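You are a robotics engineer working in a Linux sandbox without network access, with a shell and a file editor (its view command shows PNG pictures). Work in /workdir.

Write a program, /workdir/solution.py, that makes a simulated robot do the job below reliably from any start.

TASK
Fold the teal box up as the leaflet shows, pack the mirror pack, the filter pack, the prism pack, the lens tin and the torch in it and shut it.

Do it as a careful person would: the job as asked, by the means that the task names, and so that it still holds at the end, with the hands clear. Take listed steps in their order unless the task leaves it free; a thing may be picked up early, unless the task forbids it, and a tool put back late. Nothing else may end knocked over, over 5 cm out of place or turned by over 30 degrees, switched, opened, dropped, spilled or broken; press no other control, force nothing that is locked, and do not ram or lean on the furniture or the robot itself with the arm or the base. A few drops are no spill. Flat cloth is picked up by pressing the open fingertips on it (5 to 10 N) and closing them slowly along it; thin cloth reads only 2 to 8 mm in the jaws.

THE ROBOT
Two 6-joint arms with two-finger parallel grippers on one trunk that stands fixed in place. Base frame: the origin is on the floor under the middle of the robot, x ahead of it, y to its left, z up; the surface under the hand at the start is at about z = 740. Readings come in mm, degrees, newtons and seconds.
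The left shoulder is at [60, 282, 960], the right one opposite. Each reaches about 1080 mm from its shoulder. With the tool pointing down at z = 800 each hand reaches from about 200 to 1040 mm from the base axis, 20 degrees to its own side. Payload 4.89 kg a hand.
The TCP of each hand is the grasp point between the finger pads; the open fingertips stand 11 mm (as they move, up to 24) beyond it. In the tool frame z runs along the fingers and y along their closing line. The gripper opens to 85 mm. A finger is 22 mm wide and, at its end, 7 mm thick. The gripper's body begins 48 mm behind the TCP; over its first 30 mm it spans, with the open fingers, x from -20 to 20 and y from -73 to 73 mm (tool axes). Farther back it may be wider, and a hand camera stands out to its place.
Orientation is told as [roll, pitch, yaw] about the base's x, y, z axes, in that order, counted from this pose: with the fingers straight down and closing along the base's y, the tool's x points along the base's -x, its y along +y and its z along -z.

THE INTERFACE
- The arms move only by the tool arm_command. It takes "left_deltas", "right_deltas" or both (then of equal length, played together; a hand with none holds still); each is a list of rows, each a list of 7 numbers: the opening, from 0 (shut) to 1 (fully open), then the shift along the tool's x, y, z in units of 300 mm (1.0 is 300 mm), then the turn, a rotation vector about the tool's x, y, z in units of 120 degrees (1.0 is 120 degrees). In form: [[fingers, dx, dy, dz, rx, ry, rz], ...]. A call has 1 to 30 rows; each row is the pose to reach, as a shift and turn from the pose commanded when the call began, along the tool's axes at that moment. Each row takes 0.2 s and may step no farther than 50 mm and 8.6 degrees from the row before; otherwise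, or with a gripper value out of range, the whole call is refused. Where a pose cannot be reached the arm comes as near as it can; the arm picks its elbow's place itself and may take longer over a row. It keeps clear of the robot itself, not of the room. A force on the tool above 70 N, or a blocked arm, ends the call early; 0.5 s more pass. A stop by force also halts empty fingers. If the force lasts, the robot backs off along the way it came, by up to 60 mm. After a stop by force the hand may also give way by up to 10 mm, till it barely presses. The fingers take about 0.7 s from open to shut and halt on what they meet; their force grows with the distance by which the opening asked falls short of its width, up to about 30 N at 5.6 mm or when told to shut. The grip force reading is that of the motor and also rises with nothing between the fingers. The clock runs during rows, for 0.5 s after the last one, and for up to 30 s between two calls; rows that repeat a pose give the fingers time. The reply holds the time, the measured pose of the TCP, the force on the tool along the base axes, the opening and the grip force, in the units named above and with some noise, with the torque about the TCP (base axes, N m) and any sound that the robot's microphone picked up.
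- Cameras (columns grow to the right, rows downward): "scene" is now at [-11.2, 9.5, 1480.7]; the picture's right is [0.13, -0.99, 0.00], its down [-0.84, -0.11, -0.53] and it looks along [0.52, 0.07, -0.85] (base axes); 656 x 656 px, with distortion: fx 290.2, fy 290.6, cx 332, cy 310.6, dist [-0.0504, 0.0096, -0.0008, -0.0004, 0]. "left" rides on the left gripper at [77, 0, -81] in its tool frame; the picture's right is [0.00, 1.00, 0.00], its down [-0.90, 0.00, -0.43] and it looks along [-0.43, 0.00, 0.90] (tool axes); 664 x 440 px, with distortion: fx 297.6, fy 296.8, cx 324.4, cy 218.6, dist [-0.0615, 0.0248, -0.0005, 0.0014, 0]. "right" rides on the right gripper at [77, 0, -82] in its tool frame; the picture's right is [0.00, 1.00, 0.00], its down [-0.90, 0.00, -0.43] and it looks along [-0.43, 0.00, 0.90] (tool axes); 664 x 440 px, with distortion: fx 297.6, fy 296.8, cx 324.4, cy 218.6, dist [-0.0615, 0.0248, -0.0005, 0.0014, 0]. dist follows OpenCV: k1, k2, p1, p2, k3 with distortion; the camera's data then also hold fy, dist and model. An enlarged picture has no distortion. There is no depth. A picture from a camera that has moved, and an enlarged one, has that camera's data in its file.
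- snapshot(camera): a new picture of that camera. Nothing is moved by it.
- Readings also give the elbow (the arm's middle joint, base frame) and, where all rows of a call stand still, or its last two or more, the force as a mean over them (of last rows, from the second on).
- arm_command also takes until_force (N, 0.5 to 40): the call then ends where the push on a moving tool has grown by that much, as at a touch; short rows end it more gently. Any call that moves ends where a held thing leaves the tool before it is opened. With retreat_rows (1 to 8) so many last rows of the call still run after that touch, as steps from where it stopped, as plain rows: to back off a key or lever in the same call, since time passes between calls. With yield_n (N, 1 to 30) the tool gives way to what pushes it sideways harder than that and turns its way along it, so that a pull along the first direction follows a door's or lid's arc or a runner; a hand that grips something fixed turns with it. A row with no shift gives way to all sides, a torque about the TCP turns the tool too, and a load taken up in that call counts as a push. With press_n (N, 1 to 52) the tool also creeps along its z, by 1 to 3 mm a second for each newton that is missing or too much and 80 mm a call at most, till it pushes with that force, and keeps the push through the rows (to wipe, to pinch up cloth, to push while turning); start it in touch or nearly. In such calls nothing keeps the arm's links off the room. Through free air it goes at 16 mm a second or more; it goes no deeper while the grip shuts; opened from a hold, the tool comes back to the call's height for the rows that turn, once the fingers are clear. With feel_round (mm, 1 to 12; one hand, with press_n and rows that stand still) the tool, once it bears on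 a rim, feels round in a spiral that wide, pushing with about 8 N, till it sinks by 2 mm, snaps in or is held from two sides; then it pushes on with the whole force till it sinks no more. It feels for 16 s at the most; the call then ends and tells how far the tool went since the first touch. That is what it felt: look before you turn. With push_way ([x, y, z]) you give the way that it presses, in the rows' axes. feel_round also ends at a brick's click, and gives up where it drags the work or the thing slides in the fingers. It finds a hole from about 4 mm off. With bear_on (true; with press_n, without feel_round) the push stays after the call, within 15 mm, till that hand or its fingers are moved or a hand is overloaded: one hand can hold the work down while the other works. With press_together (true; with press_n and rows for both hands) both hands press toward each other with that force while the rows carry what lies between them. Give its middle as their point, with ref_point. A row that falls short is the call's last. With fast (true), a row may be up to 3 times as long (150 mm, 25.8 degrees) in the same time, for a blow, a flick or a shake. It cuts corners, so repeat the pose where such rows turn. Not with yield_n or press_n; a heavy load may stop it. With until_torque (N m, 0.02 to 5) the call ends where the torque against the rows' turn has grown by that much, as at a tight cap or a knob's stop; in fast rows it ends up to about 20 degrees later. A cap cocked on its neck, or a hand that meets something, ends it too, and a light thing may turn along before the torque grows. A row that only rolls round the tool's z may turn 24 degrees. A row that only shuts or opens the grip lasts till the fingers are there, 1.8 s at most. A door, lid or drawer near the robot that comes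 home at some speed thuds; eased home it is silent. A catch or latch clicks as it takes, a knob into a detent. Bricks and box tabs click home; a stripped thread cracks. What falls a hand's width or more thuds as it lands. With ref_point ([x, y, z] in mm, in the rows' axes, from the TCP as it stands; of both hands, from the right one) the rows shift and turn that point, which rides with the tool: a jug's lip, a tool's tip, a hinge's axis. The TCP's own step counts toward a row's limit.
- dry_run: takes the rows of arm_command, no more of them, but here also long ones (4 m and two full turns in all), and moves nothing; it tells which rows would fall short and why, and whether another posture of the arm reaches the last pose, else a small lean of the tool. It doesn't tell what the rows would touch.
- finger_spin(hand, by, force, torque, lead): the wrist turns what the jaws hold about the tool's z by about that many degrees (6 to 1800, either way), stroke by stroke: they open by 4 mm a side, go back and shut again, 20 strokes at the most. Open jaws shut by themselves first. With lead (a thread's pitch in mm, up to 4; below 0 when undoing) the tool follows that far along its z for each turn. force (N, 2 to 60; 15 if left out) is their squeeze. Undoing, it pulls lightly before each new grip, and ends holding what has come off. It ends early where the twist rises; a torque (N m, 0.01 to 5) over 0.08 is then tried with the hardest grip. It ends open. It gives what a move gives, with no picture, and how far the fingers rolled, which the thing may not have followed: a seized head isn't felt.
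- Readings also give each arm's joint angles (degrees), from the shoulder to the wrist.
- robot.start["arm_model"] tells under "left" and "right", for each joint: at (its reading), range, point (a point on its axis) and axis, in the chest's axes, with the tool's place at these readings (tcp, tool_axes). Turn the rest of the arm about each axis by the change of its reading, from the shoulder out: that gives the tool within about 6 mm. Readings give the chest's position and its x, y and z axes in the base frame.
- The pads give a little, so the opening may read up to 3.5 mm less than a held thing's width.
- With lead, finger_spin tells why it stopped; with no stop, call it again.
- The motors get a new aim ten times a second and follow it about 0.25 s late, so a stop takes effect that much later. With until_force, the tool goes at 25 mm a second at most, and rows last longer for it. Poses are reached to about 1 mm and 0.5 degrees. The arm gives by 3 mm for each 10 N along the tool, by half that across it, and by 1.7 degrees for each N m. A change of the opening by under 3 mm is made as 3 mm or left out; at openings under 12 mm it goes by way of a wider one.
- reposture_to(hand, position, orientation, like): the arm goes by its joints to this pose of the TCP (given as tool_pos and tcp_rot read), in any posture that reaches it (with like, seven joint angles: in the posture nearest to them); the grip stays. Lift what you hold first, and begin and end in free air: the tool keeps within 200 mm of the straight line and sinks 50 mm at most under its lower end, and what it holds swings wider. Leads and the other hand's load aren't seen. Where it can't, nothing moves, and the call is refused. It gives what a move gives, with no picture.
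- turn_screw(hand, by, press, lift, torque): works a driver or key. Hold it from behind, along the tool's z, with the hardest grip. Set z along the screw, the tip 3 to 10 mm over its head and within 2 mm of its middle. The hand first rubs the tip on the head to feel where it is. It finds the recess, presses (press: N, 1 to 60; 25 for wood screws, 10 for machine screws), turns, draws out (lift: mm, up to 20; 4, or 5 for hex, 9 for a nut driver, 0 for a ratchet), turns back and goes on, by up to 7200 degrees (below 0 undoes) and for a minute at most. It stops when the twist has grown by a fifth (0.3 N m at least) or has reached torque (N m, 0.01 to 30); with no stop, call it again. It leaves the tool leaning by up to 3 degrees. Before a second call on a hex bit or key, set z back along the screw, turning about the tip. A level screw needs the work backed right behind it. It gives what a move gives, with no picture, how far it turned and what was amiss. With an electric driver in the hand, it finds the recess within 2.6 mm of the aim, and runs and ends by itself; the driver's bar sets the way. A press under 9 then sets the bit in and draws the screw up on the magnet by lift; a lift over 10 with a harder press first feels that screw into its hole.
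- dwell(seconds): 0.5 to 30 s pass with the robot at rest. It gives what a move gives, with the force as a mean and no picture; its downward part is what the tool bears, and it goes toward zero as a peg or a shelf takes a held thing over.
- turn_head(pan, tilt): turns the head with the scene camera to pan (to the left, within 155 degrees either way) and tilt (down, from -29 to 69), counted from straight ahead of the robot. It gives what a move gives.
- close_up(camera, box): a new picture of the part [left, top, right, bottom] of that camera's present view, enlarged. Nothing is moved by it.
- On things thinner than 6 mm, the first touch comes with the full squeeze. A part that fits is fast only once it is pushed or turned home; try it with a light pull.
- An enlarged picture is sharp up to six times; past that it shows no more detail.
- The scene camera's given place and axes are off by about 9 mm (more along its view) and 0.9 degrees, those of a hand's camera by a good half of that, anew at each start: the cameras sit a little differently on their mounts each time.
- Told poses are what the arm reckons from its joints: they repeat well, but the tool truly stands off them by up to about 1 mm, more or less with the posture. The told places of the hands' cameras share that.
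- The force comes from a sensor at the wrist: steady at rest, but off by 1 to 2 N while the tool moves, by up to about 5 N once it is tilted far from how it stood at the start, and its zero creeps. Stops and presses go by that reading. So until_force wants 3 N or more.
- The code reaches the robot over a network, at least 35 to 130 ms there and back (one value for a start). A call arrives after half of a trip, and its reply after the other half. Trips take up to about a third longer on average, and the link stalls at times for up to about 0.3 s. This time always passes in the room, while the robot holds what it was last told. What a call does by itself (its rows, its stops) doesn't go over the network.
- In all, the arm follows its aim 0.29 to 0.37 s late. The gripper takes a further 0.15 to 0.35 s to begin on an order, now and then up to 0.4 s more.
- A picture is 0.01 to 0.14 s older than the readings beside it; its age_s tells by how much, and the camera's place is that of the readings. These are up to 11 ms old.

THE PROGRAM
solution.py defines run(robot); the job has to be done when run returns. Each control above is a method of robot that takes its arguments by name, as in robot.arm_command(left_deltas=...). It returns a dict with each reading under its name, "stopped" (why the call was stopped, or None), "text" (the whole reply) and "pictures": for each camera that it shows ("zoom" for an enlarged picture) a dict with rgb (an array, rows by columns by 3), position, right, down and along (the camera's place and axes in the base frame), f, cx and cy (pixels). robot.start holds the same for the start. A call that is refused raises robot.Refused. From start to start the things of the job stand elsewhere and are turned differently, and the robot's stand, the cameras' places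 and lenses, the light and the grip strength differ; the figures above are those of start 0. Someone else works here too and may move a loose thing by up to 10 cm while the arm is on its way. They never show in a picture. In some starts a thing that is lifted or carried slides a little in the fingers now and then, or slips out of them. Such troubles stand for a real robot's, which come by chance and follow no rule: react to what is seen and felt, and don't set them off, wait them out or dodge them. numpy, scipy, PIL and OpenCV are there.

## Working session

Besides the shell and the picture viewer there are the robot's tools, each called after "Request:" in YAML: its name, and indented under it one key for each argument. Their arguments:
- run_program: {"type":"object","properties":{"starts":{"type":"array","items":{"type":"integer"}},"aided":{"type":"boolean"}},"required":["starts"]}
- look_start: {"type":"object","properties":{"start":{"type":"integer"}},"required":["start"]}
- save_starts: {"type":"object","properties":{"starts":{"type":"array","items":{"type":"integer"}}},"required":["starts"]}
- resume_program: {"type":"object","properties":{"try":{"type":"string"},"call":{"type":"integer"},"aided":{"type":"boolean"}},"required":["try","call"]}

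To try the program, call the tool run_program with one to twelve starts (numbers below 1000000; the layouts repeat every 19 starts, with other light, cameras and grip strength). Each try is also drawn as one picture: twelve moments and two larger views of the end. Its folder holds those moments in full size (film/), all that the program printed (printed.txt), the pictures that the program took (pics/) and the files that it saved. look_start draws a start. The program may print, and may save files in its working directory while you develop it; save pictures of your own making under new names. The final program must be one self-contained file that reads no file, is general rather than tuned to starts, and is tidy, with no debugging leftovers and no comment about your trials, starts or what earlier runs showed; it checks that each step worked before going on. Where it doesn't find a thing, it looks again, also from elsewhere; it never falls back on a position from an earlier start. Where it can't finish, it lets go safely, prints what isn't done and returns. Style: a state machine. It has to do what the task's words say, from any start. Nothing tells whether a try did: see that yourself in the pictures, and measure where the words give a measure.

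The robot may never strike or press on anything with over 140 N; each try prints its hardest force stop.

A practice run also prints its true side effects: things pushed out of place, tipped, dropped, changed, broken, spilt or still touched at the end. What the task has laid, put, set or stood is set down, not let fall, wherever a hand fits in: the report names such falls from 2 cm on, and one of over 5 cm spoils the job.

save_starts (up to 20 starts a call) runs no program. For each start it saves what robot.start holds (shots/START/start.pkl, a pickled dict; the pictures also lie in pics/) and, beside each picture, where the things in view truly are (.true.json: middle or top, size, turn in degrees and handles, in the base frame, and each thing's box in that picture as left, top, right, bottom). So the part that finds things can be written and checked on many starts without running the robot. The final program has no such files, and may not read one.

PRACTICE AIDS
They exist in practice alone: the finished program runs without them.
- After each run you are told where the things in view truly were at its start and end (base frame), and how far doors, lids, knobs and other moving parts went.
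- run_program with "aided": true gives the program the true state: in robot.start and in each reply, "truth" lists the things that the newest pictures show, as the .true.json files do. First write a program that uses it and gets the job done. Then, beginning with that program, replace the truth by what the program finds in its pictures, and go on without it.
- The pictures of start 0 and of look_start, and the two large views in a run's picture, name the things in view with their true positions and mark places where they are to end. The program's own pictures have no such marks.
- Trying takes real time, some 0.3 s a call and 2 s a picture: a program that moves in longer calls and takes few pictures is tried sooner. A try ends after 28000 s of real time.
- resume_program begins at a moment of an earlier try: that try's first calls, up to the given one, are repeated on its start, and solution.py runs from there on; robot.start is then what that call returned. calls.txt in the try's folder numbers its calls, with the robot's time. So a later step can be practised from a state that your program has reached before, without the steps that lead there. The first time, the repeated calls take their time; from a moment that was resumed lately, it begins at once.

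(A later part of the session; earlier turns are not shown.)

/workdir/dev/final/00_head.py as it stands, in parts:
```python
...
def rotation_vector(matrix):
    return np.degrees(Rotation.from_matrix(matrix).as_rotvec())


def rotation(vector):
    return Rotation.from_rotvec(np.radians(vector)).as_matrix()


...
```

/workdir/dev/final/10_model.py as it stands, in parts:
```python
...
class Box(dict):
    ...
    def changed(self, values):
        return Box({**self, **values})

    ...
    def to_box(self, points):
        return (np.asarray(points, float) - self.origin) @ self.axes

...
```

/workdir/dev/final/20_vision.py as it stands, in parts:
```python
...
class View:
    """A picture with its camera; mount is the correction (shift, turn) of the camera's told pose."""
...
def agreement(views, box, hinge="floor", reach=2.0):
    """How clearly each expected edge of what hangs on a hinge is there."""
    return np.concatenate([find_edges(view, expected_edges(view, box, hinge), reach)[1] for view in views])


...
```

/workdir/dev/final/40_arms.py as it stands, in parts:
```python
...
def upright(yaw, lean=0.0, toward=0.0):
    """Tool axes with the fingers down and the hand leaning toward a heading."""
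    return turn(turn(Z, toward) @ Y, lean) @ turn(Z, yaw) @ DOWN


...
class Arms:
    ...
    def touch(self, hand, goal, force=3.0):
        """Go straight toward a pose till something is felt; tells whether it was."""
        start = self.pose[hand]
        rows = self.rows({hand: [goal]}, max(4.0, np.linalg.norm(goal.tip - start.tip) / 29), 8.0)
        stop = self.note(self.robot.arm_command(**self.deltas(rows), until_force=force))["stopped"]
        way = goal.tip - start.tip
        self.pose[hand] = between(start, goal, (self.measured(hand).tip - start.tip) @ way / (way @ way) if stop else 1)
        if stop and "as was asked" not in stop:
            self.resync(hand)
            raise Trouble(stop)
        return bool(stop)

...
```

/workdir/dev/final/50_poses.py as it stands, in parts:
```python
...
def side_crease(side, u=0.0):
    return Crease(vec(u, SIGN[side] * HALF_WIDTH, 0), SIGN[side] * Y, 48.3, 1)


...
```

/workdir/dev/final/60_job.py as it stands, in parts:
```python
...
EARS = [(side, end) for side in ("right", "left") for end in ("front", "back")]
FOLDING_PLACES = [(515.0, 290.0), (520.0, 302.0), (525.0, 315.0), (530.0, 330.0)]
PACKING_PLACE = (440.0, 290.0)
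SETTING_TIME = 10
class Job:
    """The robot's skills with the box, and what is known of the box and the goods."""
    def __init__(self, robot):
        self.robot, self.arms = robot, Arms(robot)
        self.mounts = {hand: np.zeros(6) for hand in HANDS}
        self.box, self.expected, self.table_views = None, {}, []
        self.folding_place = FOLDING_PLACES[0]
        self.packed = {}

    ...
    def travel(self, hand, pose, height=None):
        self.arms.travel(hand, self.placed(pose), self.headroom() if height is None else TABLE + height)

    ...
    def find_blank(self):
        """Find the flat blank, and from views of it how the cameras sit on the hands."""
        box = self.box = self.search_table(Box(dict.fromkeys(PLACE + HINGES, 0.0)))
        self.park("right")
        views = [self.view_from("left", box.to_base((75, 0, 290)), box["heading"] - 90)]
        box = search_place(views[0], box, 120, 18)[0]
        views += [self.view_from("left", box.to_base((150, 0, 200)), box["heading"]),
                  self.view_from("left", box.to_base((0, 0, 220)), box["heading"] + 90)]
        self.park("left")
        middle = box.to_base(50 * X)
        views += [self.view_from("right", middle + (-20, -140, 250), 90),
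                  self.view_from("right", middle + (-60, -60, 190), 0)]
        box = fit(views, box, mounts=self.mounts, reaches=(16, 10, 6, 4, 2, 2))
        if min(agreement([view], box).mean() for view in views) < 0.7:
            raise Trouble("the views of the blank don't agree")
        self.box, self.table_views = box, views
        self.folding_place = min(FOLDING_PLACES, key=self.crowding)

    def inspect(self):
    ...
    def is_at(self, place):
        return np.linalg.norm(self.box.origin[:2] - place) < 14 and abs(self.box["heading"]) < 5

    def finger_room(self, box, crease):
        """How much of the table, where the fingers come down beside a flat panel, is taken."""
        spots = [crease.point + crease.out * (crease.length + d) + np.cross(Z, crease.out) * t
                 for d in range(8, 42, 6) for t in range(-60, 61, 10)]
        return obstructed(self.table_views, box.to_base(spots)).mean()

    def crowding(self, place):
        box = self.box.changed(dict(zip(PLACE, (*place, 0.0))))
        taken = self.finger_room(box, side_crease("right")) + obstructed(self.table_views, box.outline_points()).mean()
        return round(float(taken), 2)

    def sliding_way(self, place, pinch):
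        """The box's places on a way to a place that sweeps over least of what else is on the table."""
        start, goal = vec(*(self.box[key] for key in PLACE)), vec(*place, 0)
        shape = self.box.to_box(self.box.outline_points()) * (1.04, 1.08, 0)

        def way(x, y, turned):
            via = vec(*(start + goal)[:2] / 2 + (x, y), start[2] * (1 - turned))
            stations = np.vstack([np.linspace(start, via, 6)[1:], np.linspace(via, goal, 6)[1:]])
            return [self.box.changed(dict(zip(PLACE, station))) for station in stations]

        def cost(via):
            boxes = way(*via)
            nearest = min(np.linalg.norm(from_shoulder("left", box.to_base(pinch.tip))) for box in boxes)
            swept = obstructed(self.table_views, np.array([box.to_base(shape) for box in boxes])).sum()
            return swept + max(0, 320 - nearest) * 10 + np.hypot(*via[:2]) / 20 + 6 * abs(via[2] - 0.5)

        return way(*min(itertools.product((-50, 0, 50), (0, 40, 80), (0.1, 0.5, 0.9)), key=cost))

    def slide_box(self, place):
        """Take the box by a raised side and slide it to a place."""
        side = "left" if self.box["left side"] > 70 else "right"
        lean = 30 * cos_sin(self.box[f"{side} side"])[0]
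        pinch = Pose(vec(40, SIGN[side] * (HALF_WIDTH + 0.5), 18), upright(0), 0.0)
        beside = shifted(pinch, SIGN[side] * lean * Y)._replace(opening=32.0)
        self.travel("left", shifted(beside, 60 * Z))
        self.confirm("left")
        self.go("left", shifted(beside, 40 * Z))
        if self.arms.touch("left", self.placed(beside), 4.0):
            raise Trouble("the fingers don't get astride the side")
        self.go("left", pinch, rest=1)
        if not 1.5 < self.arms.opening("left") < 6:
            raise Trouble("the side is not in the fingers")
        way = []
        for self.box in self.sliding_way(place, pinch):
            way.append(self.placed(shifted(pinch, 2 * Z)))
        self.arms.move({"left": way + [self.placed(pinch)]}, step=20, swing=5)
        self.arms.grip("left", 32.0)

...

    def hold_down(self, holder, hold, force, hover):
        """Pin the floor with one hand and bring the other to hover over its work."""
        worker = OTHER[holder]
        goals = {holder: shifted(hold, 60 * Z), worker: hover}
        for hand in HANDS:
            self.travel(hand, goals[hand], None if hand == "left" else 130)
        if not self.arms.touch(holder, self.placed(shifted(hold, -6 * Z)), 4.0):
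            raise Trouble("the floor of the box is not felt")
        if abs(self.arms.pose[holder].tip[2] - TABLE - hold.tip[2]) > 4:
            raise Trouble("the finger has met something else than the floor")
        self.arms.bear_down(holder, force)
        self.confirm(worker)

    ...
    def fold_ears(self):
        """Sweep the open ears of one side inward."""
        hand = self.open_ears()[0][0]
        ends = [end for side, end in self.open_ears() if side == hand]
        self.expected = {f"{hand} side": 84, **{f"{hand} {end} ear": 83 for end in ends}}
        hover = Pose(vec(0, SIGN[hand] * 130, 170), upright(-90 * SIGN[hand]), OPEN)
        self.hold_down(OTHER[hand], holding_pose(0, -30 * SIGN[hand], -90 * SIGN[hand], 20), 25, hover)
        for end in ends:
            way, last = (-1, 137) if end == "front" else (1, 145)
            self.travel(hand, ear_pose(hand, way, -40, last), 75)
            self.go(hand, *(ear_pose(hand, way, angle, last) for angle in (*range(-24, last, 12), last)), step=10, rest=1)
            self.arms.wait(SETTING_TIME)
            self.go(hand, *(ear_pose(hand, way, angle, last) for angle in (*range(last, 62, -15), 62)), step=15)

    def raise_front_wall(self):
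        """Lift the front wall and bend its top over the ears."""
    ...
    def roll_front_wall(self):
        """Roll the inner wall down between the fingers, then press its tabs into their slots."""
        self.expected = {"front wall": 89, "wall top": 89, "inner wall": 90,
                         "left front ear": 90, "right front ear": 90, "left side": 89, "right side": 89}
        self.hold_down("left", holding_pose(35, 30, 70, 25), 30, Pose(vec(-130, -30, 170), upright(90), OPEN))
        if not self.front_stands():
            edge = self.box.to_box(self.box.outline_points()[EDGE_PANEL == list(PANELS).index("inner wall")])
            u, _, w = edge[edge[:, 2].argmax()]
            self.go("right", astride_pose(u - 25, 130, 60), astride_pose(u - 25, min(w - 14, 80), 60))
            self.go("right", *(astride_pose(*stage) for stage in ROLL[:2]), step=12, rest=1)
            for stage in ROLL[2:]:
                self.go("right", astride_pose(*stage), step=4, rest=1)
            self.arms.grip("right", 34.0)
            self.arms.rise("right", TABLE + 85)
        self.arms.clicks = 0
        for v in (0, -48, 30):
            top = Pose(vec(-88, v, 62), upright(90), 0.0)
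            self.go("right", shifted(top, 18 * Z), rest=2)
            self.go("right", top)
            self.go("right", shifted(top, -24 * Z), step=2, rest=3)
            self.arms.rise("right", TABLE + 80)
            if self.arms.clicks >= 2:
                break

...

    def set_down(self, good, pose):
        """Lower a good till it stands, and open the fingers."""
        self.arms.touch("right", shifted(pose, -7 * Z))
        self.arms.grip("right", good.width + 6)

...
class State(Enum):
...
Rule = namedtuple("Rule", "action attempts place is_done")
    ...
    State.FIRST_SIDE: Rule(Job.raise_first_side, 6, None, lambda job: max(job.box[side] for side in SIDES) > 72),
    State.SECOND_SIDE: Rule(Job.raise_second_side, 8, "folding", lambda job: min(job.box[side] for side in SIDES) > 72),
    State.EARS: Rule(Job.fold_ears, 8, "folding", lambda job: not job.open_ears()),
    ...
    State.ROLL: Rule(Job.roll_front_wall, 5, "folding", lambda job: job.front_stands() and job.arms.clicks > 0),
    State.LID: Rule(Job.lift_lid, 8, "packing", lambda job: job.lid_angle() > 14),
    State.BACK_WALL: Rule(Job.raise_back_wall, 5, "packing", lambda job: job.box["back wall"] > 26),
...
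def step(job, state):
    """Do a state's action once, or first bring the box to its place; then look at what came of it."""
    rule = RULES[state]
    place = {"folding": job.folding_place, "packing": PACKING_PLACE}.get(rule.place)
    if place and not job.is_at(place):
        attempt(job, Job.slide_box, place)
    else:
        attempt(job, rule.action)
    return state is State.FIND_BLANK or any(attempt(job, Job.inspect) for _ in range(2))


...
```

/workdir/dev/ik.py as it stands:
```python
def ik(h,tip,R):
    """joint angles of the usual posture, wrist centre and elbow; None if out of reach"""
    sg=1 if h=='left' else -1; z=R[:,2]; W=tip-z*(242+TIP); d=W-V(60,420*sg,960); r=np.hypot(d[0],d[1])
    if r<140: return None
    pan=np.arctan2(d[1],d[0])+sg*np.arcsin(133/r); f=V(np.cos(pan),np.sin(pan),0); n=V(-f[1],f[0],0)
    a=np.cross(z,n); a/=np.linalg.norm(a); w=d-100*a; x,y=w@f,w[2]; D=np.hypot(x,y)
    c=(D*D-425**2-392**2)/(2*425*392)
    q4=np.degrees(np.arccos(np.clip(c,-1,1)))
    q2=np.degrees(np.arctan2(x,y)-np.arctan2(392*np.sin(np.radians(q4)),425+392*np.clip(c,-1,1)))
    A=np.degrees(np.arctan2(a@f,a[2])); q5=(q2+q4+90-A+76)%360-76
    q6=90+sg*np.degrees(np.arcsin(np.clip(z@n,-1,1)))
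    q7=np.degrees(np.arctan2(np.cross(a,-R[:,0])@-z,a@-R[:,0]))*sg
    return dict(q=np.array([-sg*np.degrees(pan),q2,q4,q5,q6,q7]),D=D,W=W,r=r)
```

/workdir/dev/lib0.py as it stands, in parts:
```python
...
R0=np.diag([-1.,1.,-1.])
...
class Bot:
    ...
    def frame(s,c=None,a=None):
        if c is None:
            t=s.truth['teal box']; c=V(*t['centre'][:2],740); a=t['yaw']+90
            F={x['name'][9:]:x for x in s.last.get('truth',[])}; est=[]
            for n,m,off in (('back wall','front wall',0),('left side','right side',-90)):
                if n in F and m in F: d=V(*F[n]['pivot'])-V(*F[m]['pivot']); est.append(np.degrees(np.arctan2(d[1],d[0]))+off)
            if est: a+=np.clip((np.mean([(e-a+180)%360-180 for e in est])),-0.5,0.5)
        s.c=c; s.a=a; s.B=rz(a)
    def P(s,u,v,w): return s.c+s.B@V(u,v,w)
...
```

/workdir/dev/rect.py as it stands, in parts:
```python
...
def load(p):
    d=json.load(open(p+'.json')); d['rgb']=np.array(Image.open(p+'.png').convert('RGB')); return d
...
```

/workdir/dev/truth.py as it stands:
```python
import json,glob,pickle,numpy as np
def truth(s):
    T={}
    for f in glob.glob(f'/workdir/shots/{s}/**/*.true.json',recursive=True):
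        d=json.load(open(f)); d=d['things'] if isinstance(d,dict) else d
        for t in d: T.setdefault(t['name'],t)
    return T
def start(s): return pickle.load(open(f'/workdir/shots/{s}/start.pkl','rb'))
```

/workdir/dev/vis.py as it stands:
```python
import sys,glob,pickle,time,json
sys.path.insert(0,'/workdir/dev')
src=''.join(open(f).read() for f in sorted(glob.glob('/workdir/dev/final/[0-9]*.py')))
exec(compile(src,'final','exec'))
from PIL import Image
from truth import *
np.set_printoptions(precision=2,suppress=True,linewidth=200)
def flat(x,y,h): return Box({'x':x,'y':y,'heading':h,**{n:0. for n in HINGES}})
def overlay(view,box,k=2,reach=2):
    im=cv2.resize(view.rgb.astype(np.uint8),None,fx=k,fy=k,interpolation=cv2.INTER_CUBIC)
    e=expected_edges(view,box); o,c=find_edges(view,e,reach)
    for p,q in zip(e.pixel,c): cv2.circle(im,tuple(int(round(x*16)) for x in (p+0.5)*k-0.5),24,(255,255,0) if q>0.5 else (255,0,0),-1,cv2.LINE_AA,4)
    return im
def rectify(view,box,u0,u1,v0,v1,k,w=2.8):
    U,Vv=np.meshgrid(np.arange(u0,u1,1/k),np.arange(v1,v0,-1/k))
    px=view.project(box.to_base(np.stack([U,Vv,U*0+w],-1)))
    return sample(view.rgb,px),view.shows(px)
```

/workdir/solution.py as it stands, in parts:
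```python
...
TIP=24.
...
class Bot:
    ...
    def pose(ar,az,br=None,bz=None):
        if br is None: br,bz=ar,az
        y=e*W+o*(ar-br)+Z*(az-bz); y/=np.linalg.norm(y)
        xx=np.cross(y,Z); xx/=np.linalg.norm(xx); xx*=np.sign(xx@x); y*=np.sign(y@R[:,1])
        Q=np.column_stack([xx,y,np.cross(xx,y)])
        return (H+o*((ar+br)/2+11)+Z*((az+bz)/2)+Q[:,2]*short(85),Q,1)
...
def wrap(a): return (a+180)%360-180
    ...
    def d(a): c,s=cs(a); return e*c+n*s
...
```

```bash
cd /workdir; df -h . | tail -1; ls runs/040_start1/pics | head -8; cat runs/040_start1/pics/002_left.json | head -c 600; echo
cat > dev/hook.py <<'E'

# ================= DEV HOOK (not part of the final program) =================
import builtins, pickle, time, traceback
_LOG=open('log.txt','w')
def print(*a): _LOG.write(' '.join(str(x) for x in a)+'\n'); _LOG.flush()
OVERRIDE=__OVERRIDE__; VERBOSE=True; RESUME=__RESUME__
_KEYS=('t:','left_','right_','chest','head pan','left joints allow','right joints allow')
_REN={'left lid wing':'left wing','right lid wing':'right wing','lid flap':'flap'}
_AB=lambda n:''.join(w[0] for w in n.split()) if ' ' in n else n
_fm=lambda v:','.join(f'{x:.1f}' for x in v)
class _Spy:
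    def __init__(s,r): s._r=r; s.start=r.start; s.Refused=r.Refused; s.n=RESUME['call'] if RESUME else 0; s.T={}; s.things={}; s.job=None; s.t=0; s.take(r.start)
    def take(s,r):
        s.t=r.get('t',s.t); s.fresh={}
        for t in r.get('truth') or []:
            n=t['name']; s.things[n]=t
            if n=='teal box': s.T.update(x=t['centre'][0],y=t['centre'][1],heading=wrap(t['yaw']+90))
            elif 'now' in t: k=_REN.get(n[9:],n[9:]); s.T[k]=s.fresh[k]=t['now']
    def __getattr__(s,name):
        def call(**kw):
            r=getattr(s._r,name)(**kw); s.n+=1; s.take(r)
            for p in r.get('pictures',{}).values(): p['n']=s.n
            x=' / '.join(l for l in r['text'].split('\n') if l.strip() and not l.startswith(_KEYS))
            if name in('arm_command','dwell') and s.job and s.job.box:
                b=s.job.box; o=f'    #{s.n} {s.t:.0f}s'
                for h in HANDS:
                    F=vec(*r[h+'_wrist_force'])
                    if h+'_deltas' in kw or np.linalg.norm(F)>3:
                        R=Rotation.from_euler('xyz',r[h+'_tcp_rot'],degrees=True).as_matrix()@DOWN
                        o+=f" {h[0].upper() if h+'_deltas' in kw else h[0]} {_fm(b.to_box(r[h+'_tool_pos']+TIP*R[:,2]))} F {_fm(F@b.axes)} g{r[h+'_opening']:.0f} |"
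                o+=' '+' '.join(f'{_AB(k)}={s.fresh[k]:.0f}' for k in s.job.expected if k in s.fresh)
                print(o+(' !! '+x[:130] if x else ''))
            elif name=='dry_run': print(f'    #{s.n} dry_run',x[:300])
            return r
        return call
_DATA=[]
def _pack(views): return [(v.camera,{k:x for k,x in v.picture.items() if k!='rgb'}) for v in views]
def _truth(job): return Box({**job.box,**job.robot.T})
def _diff(job,keys):
    T=job.robot.T
    return ' '.join(f"{_AB(k)}={job.box[k]:.1f}"+(f"({job.box[k]-T[k]:+.1f})" if k in T else '') for k in keys)
_seen=[]
_view=Job.view
def view(job,camera):
    v=_view(job,camera); _seen.append(v); return v
Job.view=view
def _record(job,kind,before,expected):
    _DATA.append(dict(kind=kind,before=dict(before or {}),expected=expected,after=dict(job.box or {}),truth=dict(job.robot.T),things=dict(job.robot.things),views=_pack(_seen),mounts=dict(job.mounts),call=job.robot.n,
        packed=dict(job.packed),place=job.folding_place,poses={h:tuple(p) for h,p in job.arms.pose.items()}))
    pickle.dump(_DATA,open('data.pkl','wb'))
def _wrap(name):
    f=getattr(Job,name)
    def g(job,*a):
        before,expected=job.box,dict(job.expected); _seen.clear(); t0=time.process_time()
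        try: return f(job,*a)
        except Trouble as e:
            if not (OVERRIDE and job.robot.T and name in('inspect','confirm')): raise
            print('  OVERRIDDEN',e); job.box=_truth(job) if name=='inspect' else job.box; job.expected={} if name=='inspect' else job.expected
        finally:
            _record(job,name,before,expected)
            if job.box:
                T=job.robot.T; off=[k for k in job.box if k in T and abs(job.box[k]-T[k])>(2 if k in PLACE else 6 if k in('front wall','wall top','inner wall') or 'ear' in k else 4)]
                keys=PLACE+[k for k in HINGES if k in expected and name=='inspect' or k in off and name=='inspect']
                print(f'  {name.upper()} #{job.robot.n} {job.robot.t:.0f}s cpu{time.process_time()-t0:.1f}',_diff(job,keys),'agree',_fm([100*agreement([v],job.box).mean() for v in _seen if v.camera!='scene']),
                      'OFF '+','.join(map(_AB,off)) if off and name=='inspect' else '',{k[:4]:_fm(p) for k,p in job.packed.items()} if job.packed and name=='inspect' else '')
                if name=='find_blank': print('  mounts',{h:_fm(m) for h,m in job.mounts.items()},job.folding_place)
                if OVERRIDE and name=='inspect': job.box=job.box.changed({k:T[k] for k in off})
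    g.__name__=name; setattr(Job,name,g)
for _n in ('inspect','confirm','find_blank'): _wrap(_n)
RULES[State.FIND_BLANK]=RULES[State.FIND_BLANK]._replace(action=Job.find_blank)
_find_good=find_good; _JOB=[]
def find_good(view,good,near,reach,level=GOODS_LEVEL):
    r=_find_good(view,good,near,reach,level); n=[k for k in GOODS if GOODS[k] is good][0]; t=_JOB[0].robot.things.get(n) if _JOB else None
    if reach!=75: print(f"  GOOD {n} pic{view.picture.get('n')} reach {reach}:",r and (_fm(r.middle),r.heading and round(r.heading,1)),'truth',t and (t['centre'],t['yaw']))
    return r
_attempt=attempt
def attempt(job,action,*a):
    if action.__name__!='inspect': print(f'== {action.__name__} {a or ""} #{job.robot.n} {job.robot.t:.0f}s')
    return _attempt(job,action,*a)
_init=Job.__init__
def init(job,robot):
    _init(job,robot); robot.job=job; _JOB.append(job)
    if RESUME:
        job.box=Box(RESUME['box']); job.mounts={h:np.array(m) for h,m in RESUME['mounts'].items()}; job.folding_place=RESUME['place']; job.packed=RESUME['packed']
        job.table_views=[job.view('left')]
        for st in list(State)[:[s.name for s in State].index(RESUME['state'])]: RULES[st]=RULES[st]._replace(is_done=lambda job:True)
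Job.__init__=init
_run=run
def run(robot):
    try: _run(_Spy(robot))
    except Exception: print(traceback.format_exc())
    L=open('log.txt').read().splitlines()
    builtins.print(' '.join(l.split()[1] for l in L if l.startswith('== '))[:0],L[-1][:200])
E
cat > dev/build.py <<'E'
"""build.py final | dev [override] | resume RUN CALL STATE [override]"""
import sys,glob,pickle,numpy as np,py_compile
src=''.join(open(f).read() for f in sorted(glob.glob('/workdir/dev/final/[0-9]*.py')))
if sys.argv[1]!='final':
    R=None
    if sys.argv[1]=='resume':
        D=pickle.load(open(glob.glob(f'/workdir/runs/{sys.argv[2]}')[0]+'/data.pkl','rb')); d=[d for d in D if d['call']==int(sys.argv[3])][0]
        R=dict(call=d['call'],state=sys.argv[4],box={k:float(v) for k,v in {**d['after'],**{k:v for k,v in d['truth'].items() if abs(v-d['after'][k])>3}}.items()},mounts={h:[float(x) for x in m] for h,m in d['mounts'].items()},place=d['place'],packed={k:[float(x) for x in v] for k,v in d['packed'].items()})
    src+=open('/workdir/dev/hook.py').read().replace('__OVERRIDE__',str('override' in sys.argv)).replace('__RESUME__',repr(R))
open('/workdir/solution.py','w').write(src); py_compile.compile('/workdir/solution.py',doraise=True); print(len(src.splitlines()),'lines')
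E
python3 dev/build.py dev override; python3 -m pyflakes solution.py 2>&1 | head
```

```text
/dev/vda        252G  1.8G   80G   3% /
000_left.json
000_left.png
000_right.json
000_right.png
000_scene.json
000_scene.png
002_left.json
002_left.png
{"position": [442.7, 328.3, 1135.6], "right": [0.9607, 0.2776, 0.0029], "down": [0.2498, -0.8689, 0.4275], "along": [0.1211, -0.4099, -0.904], "f": 297.6, "cx": 324.4, "cy": 218.6, "fy": 296.8, "dist": [-0.0615, 0.0248, -0.0005, 0.0014, 0], "model": "radial", "age_s": 0.036}
1432 lines
python3.13: No module named pyflakes
```

```bash
cd /workdir; cat > dev/mock.py <<'E'
"""kinematic smoke test: vision stubbed, rows checked for limits and IK"""
exec(open('/workdir/dev/vis.py').read())
Rot=Rotation; V=vec; exec(open('/workdir/dev/ik.py').read())
import inspect as _i
class Refused(Exception): pass
class Mock:
    Refused=Refused
    def __init__(s,st):
        s.start=st; s.r={k:v for k,v in st.items() if k!='pictures'}; s.t=0; s.calls=0; s.bad=set()
        s.P={h:(np.array(st[h+'_tool_pos'],float),Rotation.from_euler('xyz',st[h+'_tcp_rot'],degrees=True).as_matrix()@DOWN) for h in HANDS}; s.touch=None; s.width=3
    def where(s): return next((f.function for f in _i.stack()[::-1] if 'self' in f.frame.f_locals and isinstance(f.frame.f_locals['self'],Job)),'?')
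    def check(s,h,p,R):
        k=ik(h,p+R[:,2]*TIP,R)
        if k is None: return 'near'
        q=k['q']
        if k['D']>815: return f'far'
        for v,(lo,hi),n in zip(q[1:],((-95,112),(2,161),(-66,273),(-170,170),(-172,172)),'24567'):
            if not lo<=v<=hi: return 'q'+n
    def arm_command(s,dry=False,**kw):
        stop=None; bad=None
        for h in HANDS:
            rows=kw.get(h+'_deltas')
            if not rows: continue
            assert 1<=len(rows)<=30; p0,R0=s.P[h]; pp,Rp=p0,R0
            for r in rows:
                assert 0<=r[0]<=1,r
                p,R=p0+R0@vec(*r[1:4])*300,R0@rotation(vec(*r[4:])*120)
                assert dry or (np.linalg.norm(p-pp)<=50 and np.linalg.norm(rotation_vector(Rp.T@R))<=8.6),(np.linalg.norm(p-pp),s.where())
                pp,Rp=p,R; e=s.check(h,p,R)
                if e: bad=e
                if e and not dry and (h,e,s.where()) not in s.bad: s.bad.add((h,e,s.where())); print('  IK',h,e,s.where(),p.round())
            if dry: continue
            if 'until_force' in kw:
                f=_i.stack()[2].function; back={'hold_down':6,'pry_up':5,'set_down':7}.get(f)
                if back: p=p+Z*back; stop='the force changed by as much as was asked'
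            s.P[h]=p,R; s.r[h+'_tool_pos']=list(p); s.r[h+'_tcp_rot']=list(Rotation.from_matrix(R@DOWN).as_euler('xyz',degrees=True)); s.r[h+'_opening']=max(r[0]*85,s.width if h=='right' and s.width>3 or h=='left' else 0)
        if dry: return {'text':'short' if bad else 'ok'}
        s.t+=0.2*len(rows or kw.get('left_deltas'))+0.6; s.calls+=1
        return {**s.r,'stopped':stop,'text':'heard: click, click'}
    def dry_run(s,**kw): return s.arm_command(dry=True,**kw)
    def dwell(s,seconds): s.t+=seconds; return {**s.r,'stopped':None,'text':''}
for n in map(int,sys.argv[1:]):
    TT=truth(n); T=TT['teal box']; m=Mock(start(n)); sv=View('scene',m.start['pictures']['scene']); true=flat(*T['centre'][:2],wrap(T['yaw']+90))
    Job.view=lambda job,c:sv
    search_place=lambda v,b,r,s:(true if job0[0].box is None or not job0[0].table_views else b,1); fit=lambda v,b,*a,**k:b; agreement=lambda *a:np.ones(3); measure=lambda v,b,e:b.changed(e)
    job0=[]; _init=globals().get('_init') or Job.__init__
    def init(j,r): _init(j,r); job0.append(j); j.n=0
    Job.__init__=init
    def find_good(view,good,near,reach,level=0):
        name=[k for k in GOODS if GOODS[k] is good][0]; m.width=good.width
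        if level: job0[0].n+=1; return None
        return Sighting(vec(*TT[name]['centre'][:2],744),TT[name]['yaw'] if good.colour else None)
    Job.goods_inside=lambda j,v:{k:0 for k in list(GOODS)[:j.n]}
    _rs=globals().get('_rs') or Job.raise_side
    def rs(j,hand,side,crease,hold):
        if j.box['left side']+j.box['right side']==0: print('  first',hand,side,crease.point[0],j.folding_place)
        _rs(j,hand,side,crease,hold)
    Job.raise_side=rs
    print('start',n,round(true['heading'])); run(m); print('  t',round(m.t),'calls',m.calls)
E
time python3 dev/mock.py 0 1 2 3 4 5 6 7 8 9 10 11 12 13 14 15 16 17 18 2>&1 | grep -v "^The box is packed" | paste -sd' ' | sed 's/start/\nstart/g' | cut -c1-420
```

```text
start 0 10   first right right 0.0 (520.0, 302.0)   IK right far inspect [643. 246. 884.]   t 974 calls 392 
start 1 16   first right right 0.0 (520.0, 302.0)   IK right far inspect [643. 246. 884.]   t 979 calls 393 
start 2 -18   first left left 0.0 (525.0, 315.0)   IK right far inspect [648. 259. 804.]   t 974 calls 394 
start 3 21   first left left 0.0 (530.0, 330.0)   IK right far fold_ears [664. 250. 779.]   IK right far inspect [653. 274. 791.]   t 970 calls 393 
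start 4 21   first right right 0.0 (515.0, 290.0)   t 970 calls 393 
start 5 39   first left left 0.0 (525.0, 315.0)   IK right far inspect [648. 259. 804.]   t 964 calls 393 
start 6 40   first right right 0.0 (515.0, 290.0)   t 982 calls 394 
start 7 43   first right right 0.0 (515.0, 290.0)   t 974 calls 393 
start 8 7   first left left 0.0 (520.0, 302.0)   IK right far inspect [643. 246. 884.]   t 978 calls 393 
start 9 7   first left left 0.0 (515.0, 290.0)   t 975 calls 393 
start 10 13   first left left 0.0 (530.0, 330.0)   IK right far fold_ears [664. 250. 779.]   IK right far inspect [653. 274. 791.]   t 975 calls 392 
start 11 66   first left left 0.0 (530.0, 330.0)   IK right far fold_ears [664. 250. 779.]   IK right far inspect [653. 274. 791.]   t 982 calls 395 
start 12 32   first right right 0.0 (525.0, 315.0)   IK right far inspect [648. 259. 804.]   t 971 calls 393 
start 13 -11   first right right 0.0 (520.0, 302.0)   IK right far inspect [643. 246. 884.]   t 976 calls 393 
start 14 -32   first left left 0.0 (515.0, 290.0)   t 968 calls 394 
start 15 5   first right right 0.0 (520.0, 302.0)   IK right far inspect [643. 246. 884.]   t 973 calls 392 
start 16 114   first left right 0.0 (530.0, 330.0)   IK right far fold_ears [664. 250. 779.]   IK right far inspect [653. 274. 791.]   t 988 calls 398 
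start 17 20   first left left 0.0 (515.0, 290.0)   t 965 calls 392 
start 18 124   first left right 0.0 (525.0, 315.0)   IK right far inspect [648. 259. 804.]   t 990 calls 398
real	0m27.903s
user	0m27.138s
sys	0m0.326s
```

```bash
cd /workdir; python3 - <<'E'
f='dev/final/60_job.py'; s=open(f).read()
def rep(a,b,n=1):
    global s
    assert s.count(a)>=1,a
    s=s.replace(a,b)
rep('''FOLDING_PLACES = [(515.0, 290.0), (520.0, 302.0), (525.0, 315.0), (530.0, 330.0)]
''','''FOLDING_PLACE = (515.0, 288.0)
''')
rep('''        self.folding_place = FOLDING_PLACES[0]
''','')
rep('''        self.folding_place = min(FOLDING_PLACES, key=self.crowding)
''','')
a=s.index("    def crowding("); b=s.index("    def sliding_way(")
s=s[:a]+'''    def second_side_place(self):
        """The folding place, or one farther left where the right hand would have no room there."""
        def crowding(place):
            return round(self.finger_room(self.box.changed(dict(zip(PLACE, (*place, 0)))), side_crease("right")), 2)

        places = [vec(*FOLDING_PLACE) + vec(-4, 16) * k for k in range(4)]
        return places[0] if self.box["right side"] > 72 else min(places, key=crowding)

'''+s[b:]
rep("- place) < 14 and abs(self.box[\"heading\"]) < 5","- place) < 10 and abs(self.box[\"heading\"]) < 4")
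rep('''for angle in (*range(last, 62, -15), 62)), step=15)
''','''for angle in (*range(last, 62, -15), 62)), step=15)
        self.travel(hand, Pose(vec(0, SIGN[hand] * 170, 110), upright(0), 0.0), 75)
''')
rep('Rule(Job.raise_second_side, 8, "folding",','Rule(Job.raise_second_side, 8, Job.second_side_place,')
rep('"folding", lambda','lambda job: FOLDING_PLACE, lambda')
rep('"packing", lambda','lambda job: PACKING_PLACE, lambda')
rep('''    place = {"folding": job.folding_place, "packing": PACKING_PLACE}.get(rule.place)
    if place and not job.is_at(place):
        attempt(job, Job.slide_box, place)
''','''    if rule.place and not job.is_at(rule.place(job)):
        attempt(job, Job.slide_box, rule.place(job))
''')
open(f,'w').write(s)
f='dev/hook.py'; s=open(f).read()
rep("place=job.folding_place,",""); rep(",job.folding_place)",")"); rep(" job.folding_place=RESUME['place'];","")
open(f,'w').write(s)
f='dev/build.py'; s=open(f).read(); rep("place=d['place'],",""); open(f,'w').write(s)
f='dev/mock.py'; s=open(f).read(); rep(",j.folding_place)",")"); open(f,'w').write(s)
E
python3 dev/mock.py 0 5 10 18 2>&1 | paste -sd' ' | sed 's/start/\nstart/g' | cut -c1-420; python3 dev/build.py dev override
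```

```text
start 0 10   first right right 0.0 The box is packed and shut.   t 974 calls 392 
start 5 39   first left left 0.0 The box is packed and shut.   t 986 calls 404 
start 10 13   first left left 0.0 The box is packed and shut.   t 974 calls 392 
start 18 124   first left right 0.0 The box is packed and shut.   t 991 calls 398
1433 lines
```

Request:
run_program:
  starts: [0,7,18]
  aided: true

```text
start 0: the program ran to its end; ended at 1688 s after 860 calls; force stops 0; side effects: kit mirrors was dropped, not set down; mirror pack was let fall 13 cm into its place; picture: runs/041_start0/film.png
truly, at the start (base frame, mm): teal box middle [476.0, 216.0, 741.0], turned -80.0 degrees; mirror pack middle [486.0, -93.0, 753.0], turned -90.0 degrees; teal box inside top [478.0, 216.0, 743.0], turned -80.0 degrees; filter pack middle [486.0, -183.0, 752.0], turned -90.0 degrees; prism pack middle [401.0, -93.0, 755.0], turned -90.0 degrees; lens tin middle [401.0, -183.0, 753.0], turned -90.0 degrees; torch middle [316.0, -137.0, 753.0], turned -90.0 degrees; blue cloth middle [611.0, -359.0, 766.0], its own corners [[733.0, -355.0, 745.0], [625.0, -395.0, 745.0], [490.0, -385.0, 764.0], [623.0, -365.0, 792.0]], 20% lying open; cream goods tray middle [401.0, -138.0, 746.0], turned -90.0 degrees; grey tray middle [635.0, -385.0, 752.0], turned 180.0 degrees; teal box lid middle [699.0, 254.0, 741.0], turned to 0.0 degrees (shut 90.0, open 0.0); teal box left lid wing middle [686.0, 353.0, 741.0], turned to 0.0 degrees (shut 90.0, open 0.0); teal box back wall middle [590.0, 235.0, 741.0], turned to -0.0 degrees (shut 90.0, open 0.0); teal box left back ear middle [571.0, 344.0, 741.0], turned to 0.0 degrees (shut 90.0, open 0.0); teal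 box right lid wing middle [719.0, 155.0, 741.0], turned to 0.0 degrees (shut 90.0, open 0.0); teal box lid flap middle [804.0, 271.0, 741.0], turned to 0.0 degrees (shut 90.0, open 0.0)
truly, at the end (base frame, mm): teal box middle [450.0, 293.0, 741.0], turned -90.0 degrees; mirror pack middle [485.0, 113.0, 749.0], turned -175.0 degrees; teal box inside top [451.0, 293.0, 743.0], turned -90.0 degrees; filter pack middle [486.0, -183.0, 752.0], turned -90.0 degrees; prism pack middle [401.0, -93.0, 755.0], turned -90.0 degrees; lens tin middle [401.0, -183.0, 753.0], turned -90.0 degrees; torch middle [316.0, -137.0, 753.0], turned -90.0 degrees; cream goods tray middle [401.0, -138.0, 746.0], turned -90.0 degrees; teal box left lid wing middle [609.0, 381.0, 856.0], turned to 70.1 degrees (shut 90.0, open 0.0); teal box left side middle [450.0, 380.0, 766.0], turned to 89.7 degrees (shut 90.0, open 0.0); teal box left back ear middle [540.0, 352.0, 766.0], turned to 86.3 degrees (shut 90.0, open 0.0); orange t-shirt middle [645.0, 705.0, 746.0], its own corners (two of the hem, then the upper outer ends) [[811.0, 829.0, 742.0], [479.0, 829.0, 742.0], [576.0, 726.0, 745.0], [714.0, 721.0, 745.0]], the middle of its top edge [645.0, 805.0, 746.0], 49% lying open; teal box right side middle [449.0, 206.0, 766.0], turned to 89.6 degrees (shut 90.0, open 0.0); teal box right lid wing middle [609.0, 204.0, 856.0], turned to 69.5 degrees (shut 90.0, open 0.0); teal box wall top middle [361.0, 293.0, 790.0], turned to 88.6 degrees (shut 90.0, open 0.0); teal box lid flap middle [652.0, 292.0, 934.0], turned to 73.8 degrees (shut 90.0, open 0.0)
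truly, parts that move: teal box lid turns from 90 (shut) to 0 (open) degrees: 0 at the start, -0.2 to 51.6 on the way, 25.4 at the end; teal box left lid wing turns from 90 (shut) to 0 (open) degrees: 0 at the start, 0 to 128.1 on the way, 70.1 at the end; teal box back wall turns from 90 (shut) to 0 (open) degrees: -0 at the start, -0 to 43.6 on the way, 35.2 at the end; teal box left back ear turns from 90 (shut) to 0 (open) degrees: 0 at the start, -29 to 145.3 on the way, 86.3 at the end; teal box right lid wing turns from 90 (shut) to 0 (open) degrees: 0 at the start, 0 to 126.6 on the way, 69.5 at the end; teal box lid flap turns from 90 (shut) to 0 (open) degrees: 0 at the start, 0 to 124.3 on the way, 73.8 at the end; teal box right front ear turns from 90 (shut) to 0 (open) degrees: -0 at the start, -29.5 to 135.2 on the way, 89.6 at the end; teal box right side turns from 90 (shut) to 0 (open) degrees: 0 at the start, 0 to 147.1 on the way, 89.6 at the end
 Not done: packing the goods; guiding the wings into the box; tucking the flap in and shutting the lid

start 7: the program ran to its end; ended at 1380 s after 741 calls; force stops 0; side effects: kit mirrors was dropped, not set down; mirror pack was let fall 12 cm into its place; picture: runs/041_start7/film.png
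truly, at the start (base frame, mm): teal box middle [420.0, 222.0, 741.0], turned -47.0 degrees; mirror pack middle [482.0, -100.0, 753.0], turned -93.0 degrees; teal box inside top [421.0, 223.0, 743.0], turned -47.0 degrees; filter pack middle [478.0, -190.0, 752.0], turned -93.0 degrees; prism pack middle [397.0, -96.0, 755.0], turned -93.0 degrees; lens tin middle [393.0, -186.0, 753.0], turned -93.0 degrees; torch middle [310.0, -137.0, 753.0], turned -93.0 degrees; blue cloth middle [611.0, -359.0, 766.0], its own corners [[733.0, -355.0, 745.0], [625.0, -395.0, 745.0], [490.0, -385.0, 764.0], [623.0, -365.0, 792.0]], 20% lying open; grey tray middle [635.0, -385.0, 752.0], turned 180.0 degrees; teal box right back ear middle [580.0, 220.0, 741.0], turned to 0.0 degrees (shut 90.0, open 0.0); teal box right side middle [495.0, 141.0, 741.0], turned to 0.0 degrees (shut 90.0, open 0.0); teal box back wall middle [505.0, 301.0, 741.0], turned to -0.0 degrees (shut 90.0, open 0.0); teal box right lid wing middle [657.0, 305.0, 741.0], turned to 0.0 degrees (shut 90.0, open 0.0); teal box lid middle [586.0, 376.0, 741.0], turned to 0.0 degrees (shut 90.0, open 0.0); kit box leaflet middle [885.0, -165.0, 873.0], turned -90.0 degrees; teal box left back ear middle [429.0, 382.0, 741.0], turned to 0.0 degrees (shut 90.0, open 0.0)
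truly, at the end (base frame, mm): teal box middle [443.0, 298.0, 741.0], turned -89.0 degrees; mirror pack middle [497.0, 170.0, 749.0], turned -178.0 degrees; teal box inside top [445.0, 298.0, 743.0], turned -89.0 degrees; filter pack middle [478.0, -190.0, 752.0], turned -93.0 degrees; prism pack middle [397.0, -96.0, 755.0], turned -93.0 degrees; lens tin middle [393.0, -186.0, 753.0], turned -93.0 degrees; torch middle [310.0, -137.0, 753.0], turned -93.0 degrees; cream goods tray middle [395.0, -141.0, 746.0], turned -93.0 degrees; teal box left lid wing middle [603.0, 389.0, 855.0], turned to 70.3 degrees (shut 90.0, open 0.0); teal box left side middle [441.0, 385.0, 766.0], turned to 89.7 degrees (shut 90.0, open 0.0); teal box left back ear middle [532.0, 359.0, 766.0], turned to 85.5 degrees (shut 90.0, open 0.0); orange t-shirt middle [645.0, 705.0, 746.0], its own corners (two of the hem, then the upper outer ends) [[811.0, 829.0, 742.0], [479.0, 829.0, 742.0], [576.0, 726.0, 745.0], [714.0, 721.0, 745.0]], the middle of its top edge [645.0, 805.0, 746.0], 49% lying open; teal box right side middle [444.0, 211.0, 766.0], turned to 89.1 degrees (shut 90.0, open 0.0); teal box wall top middle [354.0, 296.0, 790.0], turned to 88.8 degrees (shut 90.0, open 0.0); teal box right lid wing middle [606.0, 212.0, 855.0], turned to 69.7 degrees (shut 90.0, open 0.0); teal box lid flap middle [648.0, 302.0, 932.0], turned to 73.5 degrees (shut 90.0, open 0.0)
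truly, parts that move: teal box right back ear turns from 90 (shut) to 0 (open) degrees: 0 at the start, -27.6 to 145.6 on the way, 86.6 at the end; teal box right side turns from 90 (shut) to 0 (open) degrees: 0 at the start, 0 to 146 on the way, 89.1 at the end; teal box back wall turns from 90 (shut) to 0 (open) degrees: -0 at the start, -0.3 to 40.7 on the way, 34.5 at the end; teal box right lid wing turns from 90 (shut) to 0 (open) degrees: 0 at the start, -0.3 to 127.3 on the way, 69.7 at the end; teal box lid turns from 90 (shut) to 0 (open) degrees: 0 at the start, -0.2 to 53.7 on the way, 25 at the end; teal box left back ear turns from 90 (shut) to 0 (open) degrees: 0 at the start, -28 to 143.7 on the way, 85.5 at the end; teal box right front ear turns from 90 (shut) to 0 (open) degrees: -0 at the start, -27.6 to 136 on the way, 89.6 at the end; teal box inner wall turns from 90 (shut) to 0 (open) degrees: 0 at the start, 0 to 109 on the way, 90.3 at the end
 Not done: packing the goods; guiding the wings into the box; tucking the flap in and shutting the lid

start 18: the program ran to its end; ended at 146 s after 116 calls; force stops 0; side effects: none; picture: runs/041_start18/film.png
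truly, at the start (base frame, mm): teal box middle [517.0, 192.0, 741.0], turned 34.0 degrees; mirror pack middle [340.0, -156.0, 753.0], turned 75.0 degrees; teal box inside top [516.0, 193.0, 743.0], turned 34.0 degrees; filter pack middle [364.0, -69.0, 752.0], turned 75.0 degrees; prism pack middle [422.0, -178.0, 755.0], turned 75.0 degrees; lens tin middle [446.0, -91.0, 753.0], turned 75.0 degrees; torch middle [516.0, -157.0, 753.0], turned 75.0 degrees; blue cloth middle [661.0, -408.0, 766.0], its own corners [[783.0, -405.0, 745.0], [675.0, -445.0, 745.0], [540.0, -435.0, 764.0], [673.0, -415.0, 792.0]], 20% lying open; grey tray middle [685.0, -435.0, 752.0], turned -180.0 degrees; teal box right side middle [608.0, 254.0, 741.0], turned to 0.0 degrees (shut 90.0, open 0.0); teal box back wall middle [451.0, 287.0, 741.0], turned to -0.0 degrees (shut 90.0, open 0.0); teal box left side middle [425.0, 129.0, 741.0], turned to 0.0 degrees (shut 90.0, open 0.0); teal box front wall middle [582.0, 96.0, 741.0], turned to -0.0 degrees (shut 90.0, open 0.0); teal box right back ear middle [543.0, 349.0, 741.0], turned to 0.0 degrees (shut 90.0, open 0.0); teal box wall top middle [597.0, 74.0, 741.0], turned to -0.0 degrees (shut 90.0, open 0.0); kit box leaflet middle [939.0, -206.0, 873.0], turned -91.0 degrees
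truly, at the end (base frame, mm): teal box middle [517.0, 192.0, 741.0], turned 34.0 degrees; mirror pack middle [340.0, -156.0, 753.0], turned 75.0 degrees; teal box inside top [516.0, 193.0, 743.0], turned 34.0 degrees; filter pack middle [364.0, -69.0, 752.0], turned 75.0 degrees; prism pack middle [422.0, -178.0, 755.0], turned 75.0 degrees; lens tin middle [446.0, -91.0, 753.0], turned 75.0 degrees; torch middle [516.0, -157.0, 753.0], turned 75.0 degrees; cream goods tray middle [434.0, -135.0, 746.0], turned 75.0 degrees; teal box right lid wing middle [470.0, 438.0, 741.0], turned to 0.0 degrees (shut 90.0, open 0.0); teal box lid flap middle [329.0, 466.0, 741.0], turned to 0.0 degrees (shut 90.0, open 0.0); teal box left front ear middle [492.0, 33.0, 741.0], turned to -0.0 degrees (shut 90.0, open 0.0); teal box lid middle [389.0, 379.0, 741.0], turned to 0.0 degrees (shut 90.0, open 0.0); teal box right back ear middle [543.0, 349.0, 741.0], turned to 0.0 degrees (shut 90.0, open 0.0); orange t-shirt middle [695.0, 655.0, 746.0], its own corners (two of the hem, then the upper outer ends) [[861.0, 779.0, 742.0], [528.0, 779.0, 742.0], [626.0, 676.0, 745.0], [763.0, 672.0, 745.0]], the middle of its top edge [695.0, 755.0, 746.0], 49% lying open; teal box inner wall middle [613.0, 51.0, 741.0], turned to 0.0 degrees (shut 90.0, open 0.0); teal box wall top middle [597.0, 74.0, 741.0], turned to -0.0 degrees (shut 90.0, open 0.0)
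truly, parts that move: teal box right side turns from 90 (shut) to 0 (open) degrees: 0 at the start, 0 to 0 on the way, 0 at the end; teal box back wall turns from 90 (shut) to 0 (open) degrees: -0 at the start, -0 to -0 on the way, -0 at the end; teal box left side turns from 90 (shut) to 0 (open) degrees: 0 at the start, 0 to 0 on the way, 0 at the end; teal box front wall turns from 90 (shut) to 0 (open) degrees: -0 at the start, -0 to -0 on the way, -0 at the end; teal box right back ear turns from 90 (shut) to 0 (open) degrees: 0 at the start, 0 to 0 on the way, 0 at the end; teal box wall top turns from 90 (shut) to 0 (open) degrees: -0 at the start, -0 to -0 on the way, -0 at the end; teal box left front ear turns from 90 (shut) to 0 (open) degrees: -0 at the start, -0 to -0 on the way, -0 at the end; teal box left back ear turns from 90 (shut) to 0 (open) degrees: 0 at the start, 0 to 0 on the way, 0 at the end
 Not done: raising the first side; raising the second side; folding the ears in; raising the front wall; rolling the front wall in and locking its tabs; lifting the lid; raising the back wall; folding
```

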